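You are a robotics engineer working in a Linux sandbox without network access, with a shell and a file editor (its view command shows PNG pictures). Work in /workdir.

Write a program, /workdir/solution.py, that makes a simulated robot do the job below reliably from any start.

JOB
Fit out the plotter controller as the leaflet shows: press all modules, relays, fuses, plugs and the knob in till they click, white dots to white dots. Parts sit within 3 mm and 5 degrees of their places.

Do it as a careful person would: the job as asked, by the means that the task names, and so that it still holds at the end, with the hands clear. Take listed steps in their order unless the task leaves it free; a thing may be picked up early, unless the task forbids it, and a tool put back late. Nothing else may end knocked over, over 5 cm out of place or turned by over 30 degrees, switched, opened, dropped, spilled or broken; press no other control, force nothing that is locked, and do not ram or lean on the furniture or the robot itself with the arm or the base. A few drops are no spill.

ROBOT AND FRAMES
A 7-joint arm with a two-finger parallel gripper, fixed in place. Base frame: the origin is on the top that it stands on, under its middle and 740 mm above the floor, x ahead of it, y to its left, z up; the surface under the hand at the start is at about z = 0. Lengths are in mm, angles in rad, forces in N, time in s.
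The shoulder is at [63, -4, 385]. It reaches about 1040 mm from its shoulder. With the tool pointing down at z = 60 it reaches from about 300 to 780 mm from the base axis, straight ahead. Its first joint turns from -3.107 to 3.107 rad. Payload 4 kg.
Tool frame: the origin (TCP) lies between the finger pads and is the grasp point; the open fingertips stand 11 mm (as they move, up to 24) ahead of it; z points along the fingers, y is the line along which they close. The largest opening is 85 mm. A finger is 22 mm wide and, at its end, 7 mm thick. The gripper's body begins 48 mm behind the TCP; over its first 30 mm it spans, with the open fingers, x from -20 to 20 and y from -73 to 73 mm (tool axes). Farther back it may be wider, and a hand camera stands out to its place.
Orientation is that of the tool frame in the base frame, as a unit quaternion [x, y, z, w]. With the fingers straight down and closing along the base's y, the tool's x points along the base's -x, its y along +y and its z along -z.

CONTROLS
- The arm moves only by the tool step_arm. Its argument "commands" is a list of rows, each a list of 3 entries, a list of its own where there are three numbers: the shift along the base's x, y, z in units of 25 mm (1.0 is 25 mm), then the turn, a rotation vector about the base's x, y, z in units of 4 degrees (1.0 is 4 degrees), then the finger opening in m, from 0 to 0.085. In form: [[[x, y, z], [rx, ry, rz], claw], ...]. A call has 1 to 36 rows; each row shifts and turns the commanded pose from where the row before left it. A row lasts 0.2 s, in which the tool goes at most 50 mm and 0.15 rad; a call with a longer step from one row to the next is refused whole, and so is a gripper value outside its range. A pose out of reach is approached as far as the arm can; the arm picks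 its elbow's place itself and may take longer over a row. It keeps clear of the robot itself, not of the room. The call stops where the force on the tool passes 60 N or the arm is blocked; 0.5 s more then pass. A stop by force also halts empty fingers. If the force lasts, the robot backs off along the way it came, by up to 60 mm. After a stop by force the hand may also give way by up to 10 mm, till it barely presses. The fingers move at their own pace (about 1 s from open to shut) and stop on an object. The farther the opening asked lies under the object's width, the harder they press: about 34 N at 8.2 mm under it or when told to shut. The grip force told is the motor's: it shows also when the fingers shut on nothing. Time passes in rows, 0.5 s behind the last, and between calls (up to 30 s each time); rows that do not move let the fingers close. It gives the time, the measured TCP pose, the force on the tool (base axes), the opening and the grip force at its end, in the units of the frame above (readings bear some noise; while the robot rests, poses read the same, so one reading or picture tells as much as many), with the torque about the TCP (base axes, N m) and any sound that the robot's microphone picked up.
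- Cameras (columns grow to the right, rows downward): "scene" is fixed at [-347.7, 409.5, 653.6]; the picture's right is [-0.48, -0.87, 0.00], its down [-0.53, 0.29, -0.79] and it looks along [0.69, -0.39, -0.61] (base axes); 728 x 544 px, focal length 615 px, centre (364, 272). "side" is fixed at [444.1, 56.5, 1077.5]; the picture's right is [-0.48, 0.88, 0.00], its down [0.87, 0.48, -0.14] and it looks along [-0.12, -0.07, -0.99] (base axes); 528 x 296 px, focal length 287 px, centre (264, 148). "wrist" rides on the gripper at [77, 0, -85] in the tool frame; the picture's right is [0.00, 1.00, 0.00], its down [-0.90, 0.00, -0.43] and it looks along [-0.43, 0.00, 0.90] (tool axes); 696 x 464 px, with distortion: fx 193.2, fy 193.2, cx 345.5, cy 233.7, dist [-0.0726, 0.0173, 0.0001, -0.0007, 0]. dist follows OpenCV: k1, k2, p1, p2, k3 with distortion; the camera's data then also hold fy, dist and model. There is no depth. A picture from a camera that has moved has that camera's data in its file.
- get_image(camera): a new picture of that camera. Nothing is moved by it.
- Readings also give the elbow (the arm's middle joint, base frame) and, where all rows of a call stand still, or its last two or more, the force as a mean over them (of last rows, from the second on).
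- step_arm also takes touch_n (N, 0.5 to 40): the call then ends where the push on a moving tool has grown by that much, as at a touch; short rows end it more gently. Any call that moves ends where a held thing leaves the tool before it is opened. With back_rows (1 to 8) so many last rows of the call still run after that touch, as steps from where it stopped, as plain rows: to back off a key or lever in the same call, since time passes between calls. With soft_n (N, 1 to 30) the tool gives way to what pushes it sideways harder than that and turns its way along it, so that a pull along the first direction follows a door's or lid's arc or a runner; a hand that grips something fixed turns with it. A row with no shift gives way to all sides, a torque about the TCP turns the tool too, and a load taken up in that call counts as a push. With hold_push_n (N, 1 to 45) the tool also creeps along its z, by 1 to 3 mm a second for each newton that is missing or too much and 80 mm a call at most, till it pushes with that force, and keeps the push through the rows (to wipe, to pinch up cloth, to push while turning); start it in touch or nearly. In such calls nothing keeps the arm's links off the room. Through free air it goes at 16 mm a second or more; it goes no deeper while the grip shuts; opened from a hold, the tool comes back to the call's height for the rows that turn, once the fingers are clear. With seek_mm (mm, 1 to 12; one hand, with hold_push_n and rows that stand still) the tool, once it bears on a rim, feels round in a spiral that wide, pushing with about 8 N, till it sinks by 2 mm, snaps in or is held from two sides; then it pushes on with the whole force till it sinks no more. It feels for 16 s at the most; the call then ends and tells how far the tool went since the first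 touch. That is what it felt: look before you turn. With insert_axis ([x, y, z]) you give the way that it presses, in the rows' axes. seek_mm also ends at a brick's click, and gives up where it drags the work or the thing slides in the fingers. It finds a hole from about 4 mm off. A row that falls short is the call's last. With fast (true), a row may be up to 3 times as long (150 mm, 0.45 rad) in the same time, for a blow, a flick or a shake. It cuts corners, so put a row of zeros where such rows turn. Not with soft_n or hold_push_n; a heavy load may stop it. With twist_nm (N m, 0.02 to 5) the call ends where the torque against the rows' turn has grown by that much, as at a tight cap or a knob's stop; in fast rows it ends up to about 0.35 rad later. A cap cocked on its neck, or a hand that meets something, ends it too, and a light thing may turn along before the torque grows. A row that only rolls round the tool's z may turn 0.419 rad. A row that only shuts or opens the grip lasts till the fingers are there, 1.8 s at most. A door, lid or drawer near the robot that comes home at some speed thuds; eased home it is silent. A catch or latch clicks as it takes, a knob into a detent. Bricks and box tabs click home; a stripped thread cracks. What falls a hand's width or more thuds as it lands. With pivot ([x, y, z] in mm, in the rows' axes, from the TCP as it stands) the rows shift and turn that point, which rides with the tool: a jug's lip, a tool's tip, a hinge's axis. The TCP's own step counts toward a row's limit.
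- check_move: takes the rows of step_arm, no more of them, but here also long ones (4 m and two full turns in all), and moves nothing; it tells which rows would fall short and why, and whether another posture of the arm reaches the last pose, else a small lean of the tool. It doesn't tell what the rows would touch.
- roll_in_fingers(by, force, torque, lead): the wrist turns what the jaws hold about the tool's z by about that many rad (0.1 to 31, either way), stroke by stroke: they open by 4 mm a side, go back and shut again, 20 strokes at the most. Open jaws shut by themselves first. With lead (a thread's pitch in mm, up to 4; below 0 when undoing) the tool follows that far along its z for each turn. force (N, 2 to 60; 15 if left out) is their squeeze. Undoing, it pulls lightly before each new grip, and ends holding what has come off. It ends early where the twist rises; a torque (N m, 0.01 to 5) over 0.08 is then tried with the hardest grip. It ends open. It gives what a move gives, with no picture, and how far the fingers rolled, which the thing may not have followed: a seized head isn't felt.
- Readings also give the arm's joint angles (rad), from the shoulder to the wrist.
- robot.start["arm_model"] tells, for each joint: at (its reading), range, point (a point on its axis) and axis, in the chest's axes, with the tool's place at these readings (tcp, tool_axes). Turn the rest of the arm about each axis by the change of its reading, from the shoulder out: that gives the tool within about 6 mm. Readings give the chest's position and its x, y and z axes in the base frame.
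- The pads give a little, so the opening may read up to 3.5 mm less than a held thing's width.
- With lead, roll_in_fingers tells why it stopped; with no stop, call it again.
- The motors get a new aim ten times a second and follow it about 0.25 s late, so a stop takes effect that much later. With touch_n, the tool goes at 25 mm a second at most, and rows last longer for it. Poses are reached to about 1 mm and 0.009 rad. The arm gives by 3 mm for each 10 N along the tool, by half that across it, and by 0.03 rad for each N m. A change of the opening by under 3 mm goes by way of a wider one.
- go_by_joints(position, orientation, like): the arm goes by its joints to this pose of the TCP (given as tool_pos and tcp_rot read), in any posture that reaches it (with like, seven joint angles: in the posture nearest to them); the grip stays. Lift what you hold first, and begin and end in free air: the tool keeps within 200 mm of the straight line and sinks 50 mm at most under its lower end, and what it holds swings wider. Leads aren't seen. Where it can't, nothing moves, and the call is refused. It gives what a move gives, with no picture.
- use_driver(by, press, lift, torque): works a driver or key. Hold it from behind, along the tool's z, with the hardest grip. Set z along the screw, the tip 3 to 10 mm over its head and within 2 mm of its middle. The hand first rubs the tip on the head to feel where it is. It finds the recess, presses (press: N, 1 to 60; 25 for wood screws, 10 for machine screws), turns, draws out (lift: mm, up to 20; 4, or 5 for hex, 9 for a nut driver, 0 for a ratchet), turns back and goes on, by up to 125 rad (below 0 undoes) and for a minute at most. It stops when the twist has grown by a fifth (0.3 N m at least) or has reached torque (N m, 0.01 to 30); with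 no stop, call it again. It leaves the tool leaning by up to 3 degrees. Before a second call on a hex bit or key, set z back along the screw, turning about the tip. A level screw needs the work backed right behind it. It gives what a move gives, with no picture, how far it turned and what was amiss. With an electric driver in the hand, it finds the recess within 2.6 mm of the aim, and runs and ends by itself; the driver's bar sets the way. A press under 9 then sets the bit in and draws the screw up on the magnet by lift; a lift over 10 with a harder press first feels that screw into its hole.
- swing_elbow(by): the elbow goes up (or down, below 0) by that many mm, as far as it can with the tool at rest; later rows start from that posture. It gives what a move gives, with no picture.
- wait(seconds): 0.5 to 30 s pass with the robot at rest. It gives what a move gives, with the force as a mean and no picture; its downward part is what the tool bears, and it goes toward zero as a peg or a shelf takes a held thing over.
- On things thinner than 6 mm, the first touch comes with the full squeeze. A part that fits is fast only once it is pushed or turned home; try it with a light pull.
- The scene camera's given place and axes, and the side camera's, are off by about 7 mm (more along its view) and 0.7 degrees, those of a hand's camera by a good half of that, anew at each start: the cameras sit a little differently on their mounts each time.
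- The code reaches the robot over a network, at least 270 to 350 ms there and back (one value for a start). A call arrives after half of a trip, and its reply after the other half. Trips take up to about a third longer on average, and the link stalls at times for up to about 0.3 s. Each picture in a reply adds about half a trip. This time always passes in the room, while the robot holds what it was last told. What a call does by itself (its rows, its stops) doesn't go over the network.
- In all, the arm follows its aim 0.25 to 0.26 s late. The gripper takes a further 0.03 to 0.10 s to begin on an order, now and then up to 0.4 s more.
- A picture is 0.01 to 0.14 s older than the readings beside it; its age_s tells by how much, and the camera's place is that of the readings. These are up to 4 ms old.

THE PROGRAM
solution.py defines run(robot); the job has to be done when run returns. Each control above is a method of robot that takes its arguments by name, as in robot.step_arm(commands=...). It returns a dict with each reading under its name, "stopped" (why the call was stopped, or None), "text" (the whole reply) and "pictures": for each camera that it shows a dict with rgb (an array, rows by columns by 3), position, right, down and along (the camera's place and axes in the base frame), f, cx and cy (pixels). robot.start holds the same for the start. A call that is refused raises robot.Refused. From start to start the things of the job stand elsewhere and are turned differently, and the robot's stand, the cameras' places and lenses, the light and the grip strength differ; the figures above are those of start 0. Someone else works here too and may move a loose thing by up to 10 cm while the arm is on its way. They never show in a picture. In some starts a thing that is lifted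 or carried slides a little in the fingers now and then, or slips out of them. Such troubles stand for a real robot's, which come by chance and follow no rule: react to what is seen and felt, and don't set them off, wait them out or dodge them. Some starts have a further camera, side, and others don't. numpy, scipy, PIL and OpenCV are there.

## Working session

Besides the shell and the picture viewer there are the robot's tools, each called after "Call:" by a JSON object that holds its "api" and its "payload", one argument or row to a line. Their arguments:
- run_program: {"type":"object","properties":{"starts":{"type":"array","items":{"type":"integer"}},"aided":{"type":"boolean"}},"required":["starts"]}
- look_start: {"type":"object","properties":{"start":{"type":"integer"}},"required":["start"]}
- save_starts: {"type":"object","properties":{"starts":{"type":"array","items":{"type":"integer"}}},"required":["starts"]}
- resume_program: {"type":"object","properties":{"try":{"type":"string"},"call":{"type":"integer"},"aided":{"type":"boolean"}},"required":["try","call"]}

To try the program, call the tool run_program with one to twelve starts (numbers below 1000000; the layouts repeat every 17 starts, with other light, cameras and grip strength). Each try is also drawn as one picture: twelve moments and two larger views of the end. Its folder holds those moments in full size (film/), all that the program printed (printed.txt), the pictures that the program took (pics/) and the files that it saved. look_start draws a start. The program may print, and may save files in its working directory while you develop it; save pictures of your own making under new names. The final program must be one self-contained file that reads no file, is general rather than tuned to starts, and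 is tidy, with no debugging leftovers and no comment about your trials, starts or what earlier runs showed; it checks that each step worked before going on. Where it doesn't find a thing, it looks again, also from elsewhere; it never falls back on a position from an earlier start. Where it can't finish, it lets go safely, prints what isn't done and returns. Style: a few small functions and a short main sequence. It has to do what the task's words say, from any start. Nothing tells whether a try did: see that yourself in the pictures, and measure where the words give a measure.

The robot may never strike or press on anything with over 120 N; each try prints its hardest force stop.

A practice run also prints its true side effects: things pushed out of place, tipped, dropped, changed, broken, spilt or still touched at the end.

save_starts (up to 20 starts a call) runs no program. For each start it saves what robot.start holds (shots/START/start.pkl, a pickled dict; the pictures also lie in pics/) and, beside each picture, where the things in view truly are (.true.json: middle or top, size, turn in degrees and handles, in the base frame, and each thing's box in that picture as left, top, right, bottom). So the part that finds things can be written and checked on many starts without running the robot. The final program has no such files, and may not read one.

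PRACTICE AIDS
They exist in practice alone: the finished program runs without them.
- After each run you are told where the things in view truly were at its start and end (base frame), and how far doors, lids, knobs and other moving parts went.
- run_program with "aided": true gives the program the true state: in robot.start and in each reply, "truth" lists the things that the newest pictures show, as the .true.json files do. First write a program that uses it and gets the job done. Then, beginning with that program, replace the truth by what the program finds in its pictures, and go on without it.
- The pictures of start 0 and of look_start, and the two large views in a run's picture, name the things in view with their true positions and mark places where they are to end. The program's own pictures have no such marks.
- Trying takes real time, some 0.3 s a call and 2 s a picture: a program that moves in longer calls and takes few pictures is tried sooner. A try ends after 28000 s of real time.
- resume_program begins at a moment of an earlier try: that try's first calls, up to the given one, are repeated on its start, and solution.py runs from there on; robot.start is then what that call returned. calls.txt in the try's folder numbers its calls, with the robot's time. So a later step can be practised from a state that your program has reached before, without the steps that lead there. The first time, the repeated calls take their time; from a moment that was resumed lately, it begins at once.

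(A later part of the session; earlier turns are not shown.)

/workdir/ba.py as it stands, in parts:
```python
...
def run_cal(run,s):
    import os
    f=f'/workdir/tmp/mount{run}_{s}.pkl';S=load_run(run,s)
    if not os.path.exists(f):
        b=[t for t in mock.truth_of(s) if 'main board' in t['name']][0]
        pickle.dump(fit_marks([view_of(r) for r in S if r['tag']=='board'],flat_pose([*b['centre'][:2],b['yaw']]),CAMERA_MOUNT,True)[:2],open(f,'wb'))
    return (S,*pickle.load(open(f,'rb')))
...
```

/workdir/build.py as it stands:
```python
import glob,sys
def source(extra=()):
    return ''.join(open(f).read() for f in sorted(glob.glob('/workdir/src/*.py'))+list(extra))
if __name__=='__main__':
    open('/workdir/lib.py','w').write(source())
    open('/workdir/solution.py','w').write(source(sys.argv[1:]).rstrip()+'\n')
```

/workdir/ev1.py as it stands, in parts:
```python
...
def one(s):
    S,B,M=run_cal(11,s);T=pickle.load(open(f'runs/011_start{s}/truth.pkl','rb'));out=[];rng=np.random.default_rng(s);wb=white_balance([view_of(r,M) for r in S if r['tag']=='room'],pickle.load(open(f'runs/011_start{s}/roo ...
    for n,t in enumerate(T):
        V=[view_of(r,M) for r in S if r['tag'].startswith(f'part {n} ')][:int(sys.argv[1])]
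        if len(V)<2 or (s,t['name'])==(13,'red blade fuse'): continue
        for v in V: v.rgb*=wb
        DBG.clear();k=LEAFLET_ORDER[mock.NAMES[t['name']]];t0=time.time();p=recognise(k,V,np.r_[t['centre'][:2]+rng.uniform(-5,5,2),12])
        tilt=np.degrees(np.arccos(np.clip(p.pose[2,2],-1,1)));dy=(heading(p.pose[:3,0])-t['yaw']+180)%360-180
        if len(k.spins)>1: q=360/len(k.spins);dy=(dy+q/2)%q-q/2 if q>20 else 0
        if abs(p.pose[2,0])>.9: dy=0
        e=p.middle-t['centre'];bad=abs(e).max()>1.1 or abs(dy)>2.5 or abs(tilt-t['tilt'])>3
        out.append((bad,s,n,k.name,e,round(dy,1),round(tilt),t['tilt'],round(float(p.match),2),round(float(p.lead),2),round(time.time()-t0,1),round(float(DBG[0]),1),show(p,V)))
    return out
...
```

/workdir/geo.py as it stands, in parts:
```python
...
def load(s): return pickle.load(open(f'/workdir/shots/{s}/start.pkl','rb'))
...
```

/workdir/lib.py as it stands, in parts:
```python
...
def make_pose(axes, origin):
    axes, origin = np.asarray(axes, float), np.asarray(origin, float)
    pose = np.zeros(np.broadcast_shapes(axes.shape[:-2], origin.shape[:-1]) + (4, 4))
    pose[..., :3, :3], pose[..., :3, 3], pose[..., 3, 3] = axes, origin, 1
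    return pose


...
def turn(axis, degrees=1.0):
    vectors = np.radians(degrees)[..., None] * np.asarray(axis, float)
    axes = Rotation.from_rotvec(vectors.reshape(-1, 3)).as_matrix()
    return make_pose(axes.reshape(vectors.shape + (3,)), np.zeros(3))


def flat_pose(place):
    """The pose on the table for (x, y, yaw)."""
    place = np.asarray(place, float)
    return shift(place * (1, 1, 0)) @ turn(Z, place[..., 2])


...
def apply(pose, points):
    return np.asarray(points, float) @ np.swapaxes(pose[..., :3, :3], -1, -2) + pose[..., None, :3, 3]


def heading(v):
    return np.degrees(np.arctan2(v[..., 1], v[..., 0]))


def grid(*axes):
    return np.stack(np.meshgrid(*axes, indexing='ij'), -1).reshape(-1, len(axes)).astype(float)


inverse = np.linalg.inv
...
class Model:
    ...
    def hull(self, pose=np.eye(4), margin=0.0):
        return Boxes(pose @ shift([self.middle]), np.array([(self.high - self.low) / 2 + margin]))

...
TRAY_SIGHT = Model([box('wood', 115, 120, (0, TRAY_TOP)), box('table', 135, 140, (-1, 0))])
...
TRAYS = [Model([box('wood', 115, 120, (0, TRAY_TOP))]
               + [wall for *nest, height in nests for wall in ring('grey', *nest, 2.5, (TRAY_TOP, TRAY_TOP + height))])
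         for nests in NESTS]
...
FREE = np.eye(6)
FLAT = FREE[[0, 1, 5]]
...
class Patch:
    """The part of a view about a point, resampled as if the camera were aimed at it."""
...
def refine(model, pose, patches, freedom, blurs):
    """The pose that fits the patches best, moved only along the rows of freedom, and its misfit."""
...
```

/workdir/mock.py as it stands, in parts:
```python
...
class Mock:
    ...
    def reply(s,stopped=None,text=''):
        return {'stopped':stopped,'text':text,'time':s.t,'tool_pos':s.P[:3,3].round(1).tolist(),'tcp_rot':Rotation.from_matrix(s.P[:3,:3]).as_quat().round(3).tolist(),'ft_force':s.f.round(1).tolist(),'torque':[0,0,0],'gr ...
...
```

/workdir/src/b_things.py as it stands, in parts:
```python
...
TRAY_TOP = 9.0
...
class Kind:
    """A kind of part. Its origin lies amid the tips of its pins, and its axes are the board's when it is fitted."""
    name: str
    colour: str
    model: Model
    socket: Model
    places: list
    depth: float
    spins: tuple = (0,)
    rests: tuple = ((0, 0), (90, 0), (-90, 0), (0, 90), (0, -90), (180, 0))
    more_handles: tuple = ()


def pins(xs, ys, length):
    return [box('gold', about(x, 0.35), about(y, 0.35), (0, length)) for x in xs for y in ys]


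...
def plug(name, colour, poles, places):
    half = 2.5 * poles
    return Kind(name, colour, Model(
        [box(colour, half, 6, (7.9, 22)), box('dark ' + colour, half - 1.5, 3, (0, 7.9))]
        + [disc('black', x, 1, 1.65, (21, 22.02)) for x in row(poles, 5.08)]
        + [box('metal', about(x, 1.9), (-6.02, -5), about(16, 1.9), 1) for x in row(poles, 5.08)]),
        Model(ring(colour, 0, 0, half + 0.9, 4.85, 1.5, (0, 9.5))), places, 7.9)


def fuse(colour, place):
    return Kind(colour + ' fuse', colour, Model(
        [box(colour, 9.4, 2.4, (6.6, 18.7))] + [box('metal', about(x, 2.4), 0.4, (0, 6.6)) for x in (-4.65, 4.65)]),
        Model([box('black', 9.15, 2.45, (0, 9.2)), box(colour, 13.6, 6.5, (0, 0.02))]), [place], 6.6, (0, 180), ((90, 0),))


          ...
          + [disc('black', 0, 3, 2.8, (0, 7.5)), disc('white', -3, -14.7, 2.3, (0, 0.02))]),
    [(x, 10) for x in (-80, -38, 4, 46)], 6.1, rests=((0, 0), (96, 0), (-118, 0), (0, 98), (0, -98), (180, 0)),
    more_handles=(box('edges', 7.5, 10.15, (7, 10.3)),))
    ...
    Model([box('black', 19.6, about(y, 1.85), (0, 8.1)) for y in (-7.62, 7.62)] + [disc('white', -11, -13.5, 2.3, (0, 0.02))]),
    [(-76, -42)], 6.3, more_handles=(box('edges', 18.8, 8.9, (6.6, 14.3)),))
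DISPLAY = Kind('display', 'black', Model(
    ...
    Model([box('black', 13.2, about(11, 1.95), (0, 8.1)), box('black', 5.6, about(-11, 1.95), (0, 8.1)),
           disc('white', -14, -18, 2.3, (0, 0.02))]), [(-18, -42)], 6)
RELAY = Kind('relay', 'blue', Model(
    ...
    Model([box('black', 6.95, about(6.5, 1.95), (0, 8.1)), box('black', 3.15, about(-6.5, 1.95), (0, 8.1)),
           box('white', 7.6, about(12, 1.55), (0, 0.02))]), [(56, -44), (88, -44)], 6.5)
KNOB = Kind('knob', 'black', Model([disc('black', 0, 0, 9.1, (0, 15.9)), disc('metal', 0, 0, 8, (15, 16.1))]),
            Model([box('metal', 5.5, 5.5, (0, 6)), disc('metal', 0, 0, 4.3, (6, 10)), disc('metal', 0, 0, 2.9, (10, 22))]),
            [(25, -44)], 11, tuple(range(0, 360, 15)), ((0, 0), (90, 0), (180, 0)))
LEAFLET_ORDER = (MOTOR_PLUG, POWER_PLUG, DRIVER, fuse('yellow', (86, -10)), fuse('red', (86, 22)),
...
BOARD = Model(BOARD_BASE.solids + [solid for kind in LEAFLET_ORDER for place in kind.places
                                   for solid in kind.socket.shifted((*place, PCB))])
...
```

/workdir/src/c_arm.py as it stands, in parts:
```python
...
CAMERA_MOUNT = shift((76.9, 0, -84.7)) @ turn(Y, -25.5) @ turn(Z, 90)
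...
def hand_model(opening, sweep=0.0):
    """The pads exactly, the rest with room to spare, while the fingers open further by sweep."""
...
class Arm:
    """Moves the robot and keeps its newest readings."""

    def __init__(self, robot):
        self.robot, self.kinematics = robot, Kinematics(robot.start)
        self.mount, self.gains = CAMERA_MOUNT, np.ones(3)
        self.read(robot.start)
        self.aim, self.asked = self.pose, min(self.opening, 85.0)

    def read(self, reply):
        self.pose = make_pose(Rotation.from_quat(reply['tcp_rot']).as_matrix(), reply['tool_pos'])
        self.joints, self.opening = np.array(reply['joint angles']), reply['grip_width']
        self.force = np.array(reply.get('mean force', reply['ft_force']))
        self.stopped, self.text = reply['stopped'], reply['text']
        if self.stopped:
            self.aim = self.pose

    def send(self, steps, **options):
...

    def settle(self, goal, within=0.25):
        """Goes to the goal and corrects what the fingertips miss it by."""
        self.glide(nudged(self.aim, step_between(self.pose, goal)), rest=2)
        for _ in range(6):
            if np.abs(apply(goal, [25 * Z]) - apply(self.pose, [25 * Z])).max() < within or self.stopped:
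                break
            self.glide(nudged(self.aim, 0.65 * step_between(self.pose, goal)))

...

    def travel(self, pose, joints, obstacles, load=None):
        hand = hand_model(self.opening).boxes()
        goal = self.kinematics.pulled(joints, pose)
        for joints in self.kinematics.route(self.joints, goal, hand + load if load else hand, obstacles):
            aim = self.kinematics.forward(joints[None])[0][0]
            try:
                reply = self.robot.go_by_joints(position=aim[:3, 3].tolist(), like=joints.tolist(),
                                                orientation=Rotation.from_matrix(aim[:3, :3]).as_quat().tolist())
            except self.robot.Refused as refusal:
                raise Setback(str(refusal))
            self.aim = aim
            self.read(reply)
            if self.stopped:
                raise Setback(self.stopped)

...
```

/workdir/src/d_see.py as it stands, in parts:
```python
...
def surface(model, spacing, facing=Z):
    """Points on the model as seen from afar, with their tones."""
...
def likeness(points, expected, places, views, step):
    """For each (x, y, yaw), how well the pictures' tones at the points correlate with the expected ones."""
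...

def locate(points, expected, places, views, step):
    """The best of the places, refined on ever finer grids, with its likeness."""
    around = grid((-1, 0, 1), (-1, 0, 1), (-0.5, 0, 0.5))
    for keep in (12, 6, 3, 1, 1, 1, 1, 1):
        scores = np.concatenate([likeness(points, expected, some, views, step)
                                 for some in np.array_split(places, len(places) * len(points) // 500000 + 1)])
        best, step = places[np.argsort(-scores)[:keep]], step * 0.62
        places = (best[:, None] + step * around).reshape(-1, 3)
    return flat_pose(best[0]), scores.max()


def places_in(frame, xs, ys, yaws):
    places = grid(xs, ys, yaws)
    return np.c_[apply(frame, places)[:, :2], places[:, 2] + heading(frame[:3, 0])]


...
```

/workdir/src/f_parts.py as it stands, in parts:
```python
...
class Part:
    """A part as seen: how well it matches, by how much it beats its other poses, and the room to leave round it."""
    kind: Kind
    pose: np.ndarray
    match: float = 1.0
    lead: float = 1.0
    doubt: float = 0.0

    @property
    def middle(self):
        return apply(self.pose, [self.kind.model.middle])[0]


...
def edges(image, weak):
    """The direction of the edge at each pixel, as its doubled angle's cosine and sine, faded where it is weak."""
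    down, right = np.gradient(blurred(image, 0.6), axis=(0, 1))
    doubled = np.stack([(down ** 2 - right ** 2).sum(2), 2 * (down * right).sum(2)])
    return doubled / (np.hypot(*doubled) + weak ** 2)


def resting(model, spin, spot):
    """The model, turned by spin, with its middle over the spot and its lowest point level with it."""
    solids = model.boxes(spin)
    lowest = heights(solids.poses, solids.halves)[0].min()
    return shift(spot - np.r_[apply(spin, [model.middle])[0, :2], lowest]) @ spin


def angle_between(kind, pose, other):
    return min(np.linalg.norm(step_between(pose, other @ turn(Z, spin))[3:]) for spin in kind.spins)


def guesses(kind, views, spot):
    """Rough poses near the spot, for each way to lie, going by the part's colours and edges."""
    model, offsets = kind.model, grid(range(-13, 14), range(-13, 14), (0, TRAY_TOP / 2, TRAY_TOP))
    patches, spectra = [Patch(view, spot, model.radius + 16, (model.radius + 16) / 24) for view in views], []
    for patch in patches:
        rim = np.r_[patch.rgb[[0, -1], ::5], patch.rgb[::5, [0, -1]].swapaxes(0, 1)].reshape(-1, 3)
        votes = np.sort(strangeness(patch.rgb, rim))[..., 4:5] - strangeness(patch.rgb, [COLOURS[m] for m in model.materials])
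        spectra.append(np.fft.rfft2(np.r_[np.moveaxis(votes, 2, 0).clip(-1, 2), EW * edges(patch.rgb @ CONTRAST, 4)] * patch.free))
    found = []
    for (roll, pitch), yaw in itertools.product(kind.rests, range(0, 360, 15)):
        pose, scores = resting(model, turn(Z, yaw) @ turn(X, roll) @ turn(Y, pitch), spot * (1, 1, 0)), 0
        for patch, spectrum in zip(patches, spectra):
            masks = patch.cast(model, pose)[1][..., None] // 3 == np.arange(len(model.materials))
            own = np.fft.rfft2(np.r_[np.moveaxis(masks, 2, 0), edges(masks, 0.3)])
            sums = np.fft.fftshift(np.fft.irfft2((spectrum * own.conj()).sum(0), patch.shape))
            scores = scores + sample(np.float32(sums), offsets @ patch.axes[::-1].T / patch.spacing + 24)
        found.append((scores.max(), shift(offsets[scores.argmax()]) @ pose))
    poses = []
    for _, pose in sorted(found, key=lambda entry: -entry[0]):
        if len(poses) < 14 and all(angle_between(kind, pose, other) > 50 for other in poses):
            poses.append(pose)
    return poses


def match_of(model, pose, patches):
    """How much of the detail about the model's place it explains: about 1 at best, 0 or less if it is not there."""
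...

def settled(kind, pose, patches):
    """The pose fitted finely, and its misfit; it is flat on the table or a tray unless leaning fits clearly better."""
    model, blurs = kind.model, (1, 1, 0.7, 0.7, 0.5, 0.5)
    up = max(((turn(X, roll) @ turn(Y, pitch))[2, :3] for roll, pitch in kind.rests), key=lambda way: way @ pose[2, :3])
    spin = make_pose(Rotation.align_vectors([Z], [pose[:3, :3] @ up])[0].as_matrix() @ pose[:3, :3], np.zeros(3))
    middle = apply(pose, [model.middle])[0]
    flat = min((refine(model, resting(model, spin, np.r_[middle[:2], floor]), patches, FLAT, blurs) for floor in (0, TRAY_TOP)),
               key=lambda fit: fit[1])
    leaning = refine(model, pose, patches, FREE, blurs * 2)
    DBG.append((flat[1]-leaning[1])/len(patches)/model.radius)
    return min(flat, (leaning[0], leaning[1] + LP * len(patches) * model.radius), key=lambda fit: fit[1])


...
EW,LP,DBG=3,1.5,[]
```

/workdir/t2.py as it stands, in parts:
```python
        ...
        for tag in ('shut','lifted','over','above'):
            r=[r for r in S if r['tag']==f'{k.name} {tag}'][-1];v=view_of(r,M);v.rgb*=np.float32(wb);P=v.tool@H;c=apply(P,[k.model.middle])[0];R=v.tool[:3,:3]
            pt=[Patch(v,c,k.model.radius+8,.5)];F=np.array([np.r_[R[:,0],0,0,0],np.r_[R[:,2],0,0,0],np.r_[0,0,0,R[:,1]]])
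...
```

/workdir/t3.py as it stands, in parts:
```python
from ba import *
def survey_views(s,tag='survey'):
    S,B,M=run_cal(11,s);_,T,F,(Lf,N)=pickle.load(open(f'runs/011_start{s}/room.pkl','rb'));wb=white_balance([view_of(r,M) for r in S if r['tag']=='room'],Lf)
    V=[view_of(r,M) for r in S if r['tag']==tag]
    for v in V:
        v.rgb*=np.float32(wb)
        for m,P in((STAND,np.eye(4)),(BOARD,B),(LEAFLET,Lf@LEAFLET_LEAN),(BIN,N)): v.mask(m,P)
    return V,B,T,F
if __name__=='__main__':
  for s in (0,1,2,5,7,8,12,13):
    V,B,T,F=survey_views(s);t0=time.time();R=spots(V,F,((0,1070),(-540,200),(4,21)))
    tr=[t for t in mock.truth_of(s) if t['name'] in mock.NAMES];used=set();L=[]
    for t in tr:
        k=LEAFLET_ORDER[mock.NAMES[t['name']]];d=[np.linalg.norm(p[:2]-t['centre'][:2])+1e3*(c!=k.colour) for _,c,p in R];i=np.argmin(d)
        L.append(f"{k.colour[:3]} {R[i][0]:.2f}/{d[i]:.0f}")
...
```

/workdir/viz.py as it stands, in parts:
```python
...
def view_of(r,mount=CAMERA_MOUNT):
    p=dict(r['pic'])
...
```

View /workdir/tmp/a.png

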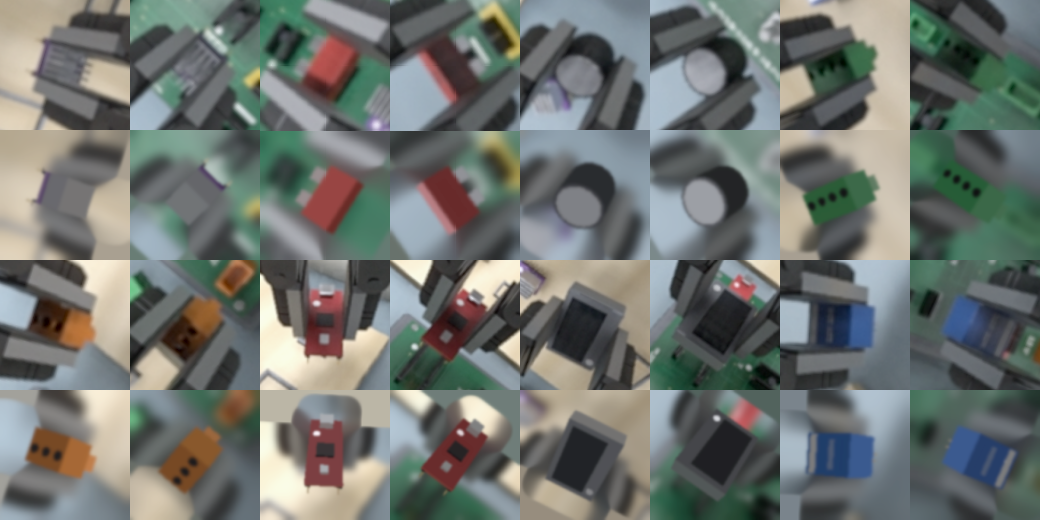

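```bash
cd /workdir && cat > t1.py <<'E'
from t3 import *
for s in (0,1,2,5,7,8,12,13):
    S,B,M=run_cal(11,s);_,T,F,(Lf,N)=pickle.load(open(f'runs/011_start{s}/room.pkl','rb'))
    W=flat_pose([*(T[0]+T[1])[:2,3]/2,heading((T[1]-T[0])[:3,3])]);I=inverse(W)
    V=[view_of(r,M) for r in S if r['tag'] in('survey',)];o=[]
    for t in T:
        t0=time.time();a,sc=locate(*surface(TRAY_SIGHT,4),places_in(t,(-8,0,8),(-8,0,8),(-2,0,2)),V,8);t1=time.time()
        near=sorted(V,key=lambda v:np.linalg.norm((v.camera-t)[:3,3]))[:3]
        b,_=refine(TRAYS[len(o)],a,[Patch(v,a[:3,3],220,2) for v in near],FLAT,(3,3,2,2,2));o.append(xyy(inverse(b)@a))
    print(s,*[np.int32(xyy(I@p)) for p in (B,*T,Lf,N)],*o,round(t1-t0,1),round(time.time()-t1,1))
E
export OMP_NUM_THREADS=1 OPENBLAS_NUM_THREADS=1; python3 t1.py
```

```text
0 [ 1 29  0] [-258    0    0] [258   0   0] [  2 176   0] [-417 -142    0] [ 3.15 -1.59 -0.33] [ 0.02  0.66 -0.1 ] 4.1 0.4
1 [-8 28  4] [-267    0    1] [267   0  -1] [-15 173   4] [-409 -170    5] [1.03 1.05 0.29] [ 0.17 -0.67 -0.21] 4.1 0.3
2 [ 0 32  0] [-260    0    0] [260   0   0] [ -5 172   2] [-417 -130    1] [-4.33 -0.32  0.64] [ 1.27 -1.11 -0.24] 3.3 0.3
5 [-4 34  0] [-260    0    0] [260   0   0] [ 51 173   0] [-422 -141    0] [ 0.8  -0.08 -0.24] [-0.31 -1.43 -2.  ] 3.5 0.3
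7 [ 6 68 -4] [-261    0    0] [261   0   0] [ 19 182   0] [-412 -153    0] [ 2.85 -0.35  0.89] [ 2.84 -0.5  -0.07] 3.9 0.3
8 [-9 32  0] [-262    0    1] [262   0   5] [ -5 184   1] [-416 -135    1] [-2.19  0.87 -0.36] [0.69 0.61 0.06] 3.9 0.3
12 [-12 -24  78] [-261    0    0] [261   0   0] [  1 173   0] [-418 -131    0] [-0.98  3.2  -0.74] [ 1.49  0.88 -0.25] 4.0 0.4
13 [-6 41  1] [-262    0    0] [262   0   1] [-26 152   0] [-410 -150    2] [-2.02  3.52 -0.03] [ 1.68  1.54 -0.65] 4.0 0.3
```

```bash
cd /workdir && python3 - <<'E'
def sub(p,*pairs):
    s=open(p).read()
    for a,b in pairs:
        assert a in s,(p,a)
        s=s.replace(a,b)
    open(p,'w').write(s)
open('ed.py','w').write('''def sub(p,*pairs):
    s=open(p).read()
    for a,b in pairs:
        assert a in s,(p,a)
        s=s.replace(a,b)
    open(p,'w').write(s)
def between(p,a,b,new):
    s=open(p).read();i=s.index(a);j=s.index(b,i) if b else len(s)
    open(p,'w').write(s[:i]+new+s[j:])
''')
from ed import *
sub('src/b_things.py',
 ("    depth: float\n","    seat: float\n"),
 ("(0, 9.5))), places, 7.9)","(0, 10))), places, 2.9)"),("[place], 6.6, (0, 180)","[place], 3.2, (0, 180)"),
 ("46)], 6.1, rests","46)], 2.1, rests"),("[(-76, -42)], 6.3,","[(-76, -42)], 1.9,"),("[(-18, -42)], 6)","[(-18, -42)], 2.4)"),
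 ("(88, -44)], 6.5)","(88, -44)], 2.3)"),("[(25, -44)], 11, tuple(range(0, 360, 15))","[(25, -44)], 12, tuple(range(0, 360, 15))"),
 ('''    """A kind of part. Its origin lies amid the tips of its pins, and its axes are the board's when it is fitted."""''',
  '''    """A kind of part, with its origin amid the tips of its pins.

    Fitted, it has the board's axes and its origin lies seat above the circuit board. Spins are the turns about its z
    that leave it the same, and rests the (roll, pitch) in which it can lie.
    """'''))
sub('src/c_arm.py',
 ("self.mount, self.gains = CAMERA_MOUNT, np.ones(3)","self.mount, self.gains, self.held = CAMERA_MOUNT, np.ones(3), None"),
 ('"""Moves the robot and keeps its newest readings."""','"""Moves the robot and keeps its newest readings. The pose of a held part is given in the tool\'s frame."""'),
 ("""        self.stopped, self.text = reply['stopped'], reply['text']
        if self.stopped:
            self.aim = self.pose
""","""        self.stopped = reply['stopped']
        self.clicked = any(line.startswith('heard') and ('snap' in line or 'click' in line) for line in reply['text'].splitlines())
        if self.stopped:
            self.aim = self.pose
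"""),
 ("def settle(self, goal, within=0.25):","def settle(self, goal, **options):"),
 ("goal)), rest=2)\n        for _ in range(6):","goal)), rest=2, **options)\n        for _ in range(6):"),
 ("< within or","< 0.45 or"),("0.65 * step_between","0.6 * step_between"),
 ("""    def travel(self, pose, joints, obstacles, load=None):
        hand = hand_model(self.opening).boxes()
""","""    def hand(self):
        boxes = hand_model(self.opening).boxes()
        return boxes + self.held.kind.model.hull(self.held.pose) if self.held else boxes

    def travel(self, pose, joints, obstacles):
"""),("hand + load if load else hand, obstacles","self.hand(), obstacles"))
between('src/d_see.py','def locate(','def places_in','''def locate(points, expected, places, views, step):
    """The best of the places, refined on ever finer grids."""
    around = grid((-1, 0, 1), (-1, 0, 1), (-0.5, 0, 0.5))
    for keep in (12, 6, 3, 1, 1, 1, 1, 1):
        scores = np.concatenate([likeness(points, expected, some, views, step)
                                 for some in np.array_split(places, len(places) * len(points) // 500000 + 1)])
        best, step = places[np.argsort(-scores)[:keep]], step * 0.62
        places = (best[:, None] + step * around).reshape(-1, 3)
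    return flat_pose(best[0])


''')
between('src/f_parts.py','def guesses','    patches, spectra','''def guesses(kind, views, spot, floor):
    """Rough poses near the spot, for each way to lie, going by the part's colours and edges."""
    model, offsets = kind.model, grid(range(-13, 14), range(-13, 14), (0, TRAY_TOP / 2, TRAY_TOP))
''')
sub('src/f_parts.py',("EW * edges","3 * edges"),
("""    for (roll, pitch), yaw in itertools.product(kind.rests, range(0, 360, 15)):
        pose, scores = resting(model, turn(Z, yaw) @ turn(X, roll) @ turn(Y, pitch), spot * (1, 1, 0)), 0
""","""    for pose in ways_to_lie(model, kind.rests, [np.r_[spot[:2], floor]], 15):
        scores = 0
"""),
("def angle_between",'''def ways_to_lie(model, rests, places, step):
    return [resting(model, turn(Z, yaw) @ turn(X, roll) @ turn(Y, pitch), place)
            for place, (roll, pitch), yaw in itertools.product(places, rests, range(0, 360, step))]


def angle_between'''),("    doubt: float = 0.0\n",""),("how well it matches, by how much it beats its other poses, and the room to leave round it","how well it matches, and by how much it beats its other poses"))
between('src/f_parts.py','def settled',None,'''def settled(kind, pose, patches, floor):
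    """The pose fitted finely, and its misfit; it is flat on the floor or a tray unless leaning fits clearly better."""
    model, blurs = kind.model, (1, 1, 0.7, 0.7, 0.5, 0.5)
    up = max(((turn(X, roll) @ turn(Y, pitch))[2, :3] for roll, pitch in kind.rests), key=lambda way: way @ pose[2, :3])
    spin = make_pose(Rotation.align_vectors([Z], [pose[:3, :3] @ up])[0].as_matrix() @ pose[:3, :3], np.zeros(3))
    middle = apply(pose, [model.middle])[0]
    flat = min((refine(model, resting(model, spin, np.r_[middle[:2], floor + rise]), patches, FLAT, blurs) for rise in (0, TRAY_TOP)),
               key=lambda fit: fit[1])
    leaning = refine(model, pose, patches, FREE, blurs * 2)
    return min(flat, (leaning[0], leaning[1] + 3 * len(patches) * model.radius), key=lambda fit: fit[1])


def recognise(kind, views, spot, floor=0.0):
    """The part of this kind that best explains the views near the spot."""
    model, poses = kind.model, guesses(kind, views, spot, floor)
    patches = [Patch(view, spot, model.radius + 14, 0.9) for view in views]
    for freedom, blurs, keep in ((FREE[[0, 1, 2, 5]], (1.5, 1.5, 1, 1, 1), 6), (FREE, (1.5, 1.5, 1.2, 1, 1, 1, 0.8, 0.8), 3)):
        poses = [pose for pose, _ in sorted((refine(model, pose, patches, freedom, blurs) for pose in poses), key=lambda fit: fit[1])[:keep]]
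    patches = [Patch(view, apply(poses[0], [model.middle])[0], model.radius + 6, 0.5) for view in views]
    fits = sorted((settled(kind, pose, patches, floor) for pose in poses), key=lambda fit: fit[1])
    (pose, misfit), *others = sorted(fits + [settled(kind, fits[0][0] @ turn(Z, 180), patches, floor)], key=lambda fit: fit[1])
    rival = min((fit[1] for fit in others if angle_between(kind, pose, fit[0]) > 40), default=np.inf)
    return Part(kind, pose, match_of(model, pose, patches), rival - misfit)
''')
sub('ev1.py',("DBG.clear();","[v.things.extend([(BOARD,B),*zip(TRAYS,pickle.load(open(f'runs/011_start{s}/room.pkl','rb'))[1])]) for v in V];"),("round(float(DBG[0]),1)","0"),("v.rgb*=wb","v.rgb*=np.float32(wb)"))
E
export OMP_NUM_THREADS=1 OPENBLAS_NUM_THREADS=1; python3 build.py; python3 ev1.py 2
```

```text
True 0 9 red fuse [-11.66  -5.57 -10.6 ] -52.3 90 101 0.0 0.0 1.1 0
True 0 10 yellow fuse [ -4.72 -22.26  -9.6 ] 0.2 90 90 0.0 0.0 0.8 0
True 0 14 display [  0.06 -11.42   0.7 ] 8.7 90 23 0.58 9.42 2.5 0
True 1 6 motor plug [ 0.92 -0.02  5.01] 93.2 180 90 0.74 1.49 1.7 0
True 1 10 yellow fuse [0.13 0.02 0.41] -0.9 87 90 0.73 104.45 0.9 0
True 2 10 yellow fuse [-20.23 -21.94  -9.6 ] 4.0 90 90 0.0 0.0 1.0 0
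True 5 6 motor plug [2.32 2.87 5.01] -173.9 180 90 0.65 37.5 1.8 0
True 5 9 red fuse [-22.92 -13.18  -9.6 ] -53.9 90 90 0.0 0.0 0.9 0
True 5 10 yellow fuse [-1.41 -0.47 -0.6 ] 4.7 90 90 0.73 73.57 1.0 0
True 5 14 display [16.39  1.81 -3.3 ] 94.9 90 0 0.46 75.74 3.1 0
True 7 9 red fuse [-19.23   3.73  -9.6 ] 77.9 90 90 0.0 0.0 1.0 0
True 8 9 red fuse [-13.31 -12.4   -9.6 ] 79.0 90 90 0.0 0.0 1.1 0
True 13 1 driver [10.86  9.04 -0.97] -178.9 96 0 0.41 25.69 1.9 0
True 13 2 driver [26.19 22.52 -8.43] -66.7 124 0 0.44 45.57 2.1 0
True 13 9 yellow fuse [ -6.37 -21.31 -10.6 ] -78.5 90 98 0.0 0.0 1.0 0
56 71 std [0.37 0.37 0.26] 0.726458771671714 time 2.0295774647887326
{'motor plug': (0.7, 127.41), 'power plug': (0.72, 28.01), 'driver': (0.55, 156.78), 'yellow fuse': (0.78, 63.91), 'red fuse': (0.79, 67.74), 'processor': (0.72, 661.31), 'display': (0.67, 397.86), 'relay': (0.72, 19.96), 'knob': (0.87, 755.64)}
leaning [('red fuse', 90, 101, 0), ('display', 90, 23, 0), ('red fuse', 114, 115, 0), ('display', 25, 24, 0), ('processor', 16, 16, 0), ('driver', 98, 98, 0), ('driver', 98, 98, 0), ('yellow fuse', 90, 98, 0)]
```

```bash
cd /workdir && python3 - <<'E'
from ed import *
sub('src/f_parts.py',("    for patch in patches:\n        rim =","    for patch in patches:\n        patch.hidden_from = np.inf\n        rim ="))
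E
export OMP_NUM_THREADS=1 OPENBLAS_NUM_THREADS=1; python3 build.py; python3 ev1.py 2 | grep -v '^{'; python3 ev1.py 3
```

```text
False 0 14 display [-0.18 -0.36  0.25] 0.7 24 23 0.71 9.76 3.2 0
True 1 6 motor plug [ 0.92 -0.02  5.01] 93.2 180 90 0.74 1.49 1.9 0
True 1 10 yellow fuse [0.13 0.02 0.41] -0.9 87 90 0.73 104.45 1.1 0
True 5 6 motor plug [2.32 2.87 5.01] -173.9 180 90 0.65 37.5 1.9 0
True 5 10 yellow fuse [-1.42 -0.47 -0.6 ] 4.6 90 90 0.73 93.85 1.4 0
True 13 1 driver [10.86  9.04 -0.97] -178.9 96 0 0.41 25.69 1.9 0
True 13 2 driver [26.19 22.52 -8.43] -66.7 124 0 0.44 45.57 2.2 0
True 13 9 yellow fuse [ -2.74  -2.98 -10.6 ] -3.0 90 98 0.0 0.0 1.0 0
64 71 std [0.37 0.38 0.28] 0.7083693311931283 time 2.233802816901408
leaning [('red fuse', 101, 101, 0), ('display', 24, 23, 0), ('red fuse', 114, 115, 0), ('display', 25, 24, 0), ('processor', 16, 16, 0), ('driver', 98, 98, 0), ('driver', 98, 98, 0), ('yellow fuse', 90, 98, 0)]
True 0 14 display [ -0.01 -11.46   0.7 ] 7.6 90 23 0.56 68.0 4.6 0
True 5 6 motor plug [-0.31  0.75  0.01] 4.0 90 90 0.72 150.24 2.6 0
True 5 10 yellow fuse [-1.31 -0.72 -0.6 ] 3.9 90 90 0.72 124.88 1.3 0
True 13 9 yellow fuse [ -1.9  -1.5 -10.6] 3.9 90 98 0.0 0.0 1.4 0
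67 71 std [0.34 0.36 0.27] 0.6844223474249738 time 2.7577464788732393
{'motor plug': (0.67, 153.68), 'power plug': (0.75, 23.05), 'driver': (0.58, 240.21), 'yellow fuse': (0.68, 38.64), 'red fuse': (0.77, 53.67), 'processor': (0.74, 1425.0), 'display': (0.71, 495.12), 'relay': (0.72, 44.32), 'knob': (0.87, 932.25)}
leaning [('red fuse', 102, 101, 0), ('display', 90, 23, 0), ('red fuse', 114, 115, 0), ('display', 24, 24, 0), ('processor', 15, 16, 0), ('driver', 98, 98, 0), ('driver', 98, 98, 0), ('yellow fuse', 90, 98, 0)]
```

View /workdir/tmp/a.png

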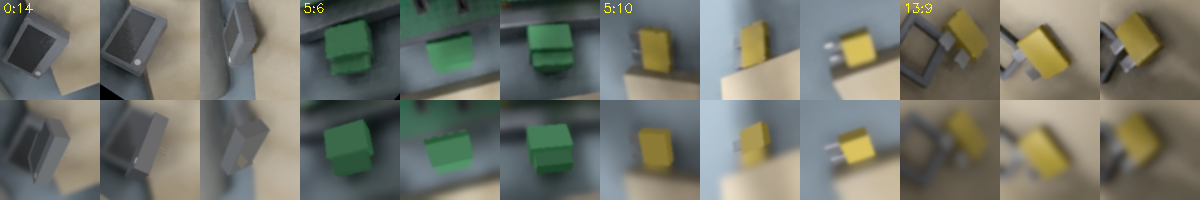

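```bash
cd /workdir && python3 - <<'E'
from ed import *
sub('src/f_parts.py',("""        if len(poses) < 14 and all(angle_between(kind, pose, other) > 50 for other in poses):
""","""        wanted = len(poses) < 13 or pose[2, 2] > 0.9 and sum(other[2, 2] > 0.9 for other in poses) < 2
        if wanted and all(angle_between(kind, pose, other) > 50 for other in poses):
"""))
between('src/f_parts.py','def settled',None,'''def settled(kind, pose, patches, floor):
    """The pose fitted finely, and its merit; it is flat on the floor or a tray unless leaning fits clearly better."""
    model, blurs = kind.model, (1, 1, 0.7, 0.7, 0.5, 0.5)
    up = max(((turn(X, roll) @ turn(Y, pitch))[2, :3] for roll, pitch in kind.rests), key=lambda way: way @ pose[2, :3])
    spin = make_pose(Rotation.align_vectors([Z], [pose[:3, :3] @ up])[0].as_matrix() @ pose[:3, :3], np.zeros(3))
    middle = apply(pose, [model.middle])[0]
    fits = [refine(model, resting(model, spin, np.r_[middle[:2], floor + rise]), patches, FLAT, blurs) for rise in (0, TRAY_TOP)]
    fits.append(refine(model, pose, patches, FREE, blurs * 2))
    merits = [MW * match_of(model, pose, patches) - misfit / len(patches) / model.radius for pose, misfit in fits] - LW * Z
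    return fits[merits.argmax()][0], merits.max()


def recognise(kind, views, spot, floor=0.0):
    """The part of this kind that best explains the views near the spot."""
    model, poses = kind.model, guesses(kind, views, spot, floor)
    patches = [Patch(view, spot, model.radius + 14, 0.9) for view in views]
    poses = [refine(model, pose, patches, FREE[[0, 1, 2, 5]], (1.5, 1.5, 1))[0] for pose in poses]
    for keep in (7, 4):
        fits = [refine(model, pose, patches, FREE, (1.5, 1.2, 1, 1, 0.8)) for pose in poses]
        fits.sort(key=lambda fit: fit[1] / len(patches) / model.radius - MW * match_of(model, fit[0], patches))
        poses = [pose for pose, _ in fits[:keep]]
    patches = [Patch(view, apply(poses[0], [model.middle])[0], model.radius + 6, 0.5) for view in views]
    fits = sorted((settled(kind, pose, patches, floor) for pose in poses), key=lambda fit: -fit[1])
    (pose, merit), *others = sorted(fits + [settled(kind, fits[0][0] @ turn(Z, 180), patches, floor)], key=lambda fit: -fit[1])
    rival = max((fit[1] for fit in others if angle_between(kind, pose, fit[0]) > 40), default=-np.inf)
    return Part(kind, pose, match_of(model, pose, patches), merit - rival)
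import os;MW,LW=float(os.environ.get('MW',30)),4
''')
sub('ev1.py',("r[9]<15","r[9]<1"))
E
export OMP_NUM_THREADS=1 OPENBLAS_NUM_THREADS=1; python3 build.py; for m in 15 40; do MW=$m python3 ev1.py 2; done; python3 ev1.py 3
```

```text
True 1 6 motor plug [ 0.9  -0.08  5.01] 93.1 180 90 0.74 0.06 2.3 0
True 5 6 motor plug [2.29 2.8  5.01] -174.2 180 90 0.65 1.5 2.2 0
True 5 10 yellow fuse [-1.42 -0.48 -0.6 ] 4.9 90 90 0.73 4.41 1.0 0
False 12 11 relay [ 0.55  0.71 -0.7 ] -1.5 90 90 0.74 0.71 2.2 0
True 13 1 driver [-3.42 -3.19  8.9 ] -2.3 0 0 0.52 3.03 2.2 0
True 13 2 driver [ 29.46  19.22 -10.11] 99.4 133 0 0.44 4.5 2.4 0
True 13 9 yellow fuse [ 0.09  0.09 -1.6 ] 6.5 90 98 0.54 1.02 1.1 0
65 71 std [0.36 0.38 0.28] 0.7471381295419105 time 2.2309859154929583
{'motor plug': (0.7, 4.52), 'power plug': (0.72, 1.12), 'driver': (0.56, 6.2), 'yellow fuse': (0.69, 2.75), 'red fuse': (0.76, 2.55), 'processor': (0.72, 19.39), 'display': (0.63, 1.06), 'relay': (0.71, 0.71), 'knob': (0.87, 27.97)}
leaning [('red fuse', 101, 101, 0), ('display', 24, 23, 0), ('red fuse', 114, 115, 0), ('display', 25, 24, 0), ('processor', 16, 16, 0), ('driver', 98, 98, 0), ('driver', 98, 98, 0), ('yellow fuse', 90, 98, 0)]
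True 1 6 motor plug [ 0.9  -0.08  5.01] 93.1 180 90 0.74 0.11 2.6 0
True 1 10 yellow fuse [0.2  0.01 0.47] -1.4 86 90 0.73 6.06 1.2 0
True 5 6 motor plug [2.29 2.8  5.01] -174.2 180 90 0.65 1.9 2.3 0
True 5 10 yellow fuse [-1.42 -0.48 -0.6 ] 4.9 90 90 0.73 5.53 1.4 0
True 13 1 driver [-3.33 -3.13  8.9 ] -4.4 0 0 0.45 2.44 2.3 0
True 13 2 driver [ 29.46  19.22 -10.11] 99.4 133 0 0.44 6.07 2.4 0
True 13 9 yellow fuse [ 0.09  0.09 -1.6 ] 6.5 90 98 0.54 3.0 1.0 0
64 71 std [0.37 0.38 0.28] 0.7100406430928795 time 2.329577464788732
{'motor plug': (0.7, 5.63), 'power plug': (0.72, 1.39), 'driver': (0.56, 8.12), 'yellow fuse': (0.73, 3.32), 'red fuse': (0.76, 3.0), 'processor': (0.72, 23.22), 'display': (0.63, 4.19), 'relay': (0.71, 1.16), 'knob': (0.87, 32.43)}
leaning [('red fuse', 101, 101, 0), ('display', 24, 23, 0), ('red fuse', 114, 115, 0), ('display', 25, 24, 0), ('processor', 16, 16, 0), ('driver', 98, 98, 0), ('driver', 98, 98, 0), ('yellow fuse', 90, 98, 0)]
False 0 8 power plug [ 0.06  0.43 -0.5 ] 0 90 90 0.82 0.73 3.0 0
True 0 14 display [-0.04 -0.13 -0.59] -0.9 17 23 0.66 0.43 5.7 0
True 5 6 motor plug [-0.32  0.73  0.01] 4.0 90 90 0.73 4.68 3.6 0
True 5 10 yellow fuse [-1.26 -0.7  -0.6 ] 3.7 90 90 0.72 3.3 1.9 0
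68 71 std [0.35 0.36 0.27] 0.7000247153323406 time 3.508450704225352
{'motor plug': (0.67, 4.75), 'power plug': (0.75, 0.73), 'driver': (0.58, 8.05), 'yellow fuse': (0.59, 5.24), 'red fuse': (0.77, 3.69), 'processor': (0.74, 25.92), 'display': (0.71, 11.32), 'relay': (0.71, 1.58), 'knob': (0.87, 27.04)}
leaning [('red fuse', 102, 101, 0), ('display', 17, 23, 0), ('red fuse', 113, 115, 0), ('display', 24, 24, 0), ('processor', 15, 16, 0), ('driver', 98, 98, 0), ('driver', 98, 98, 0), ('yellow fuse', 97, 98, 0)]
```

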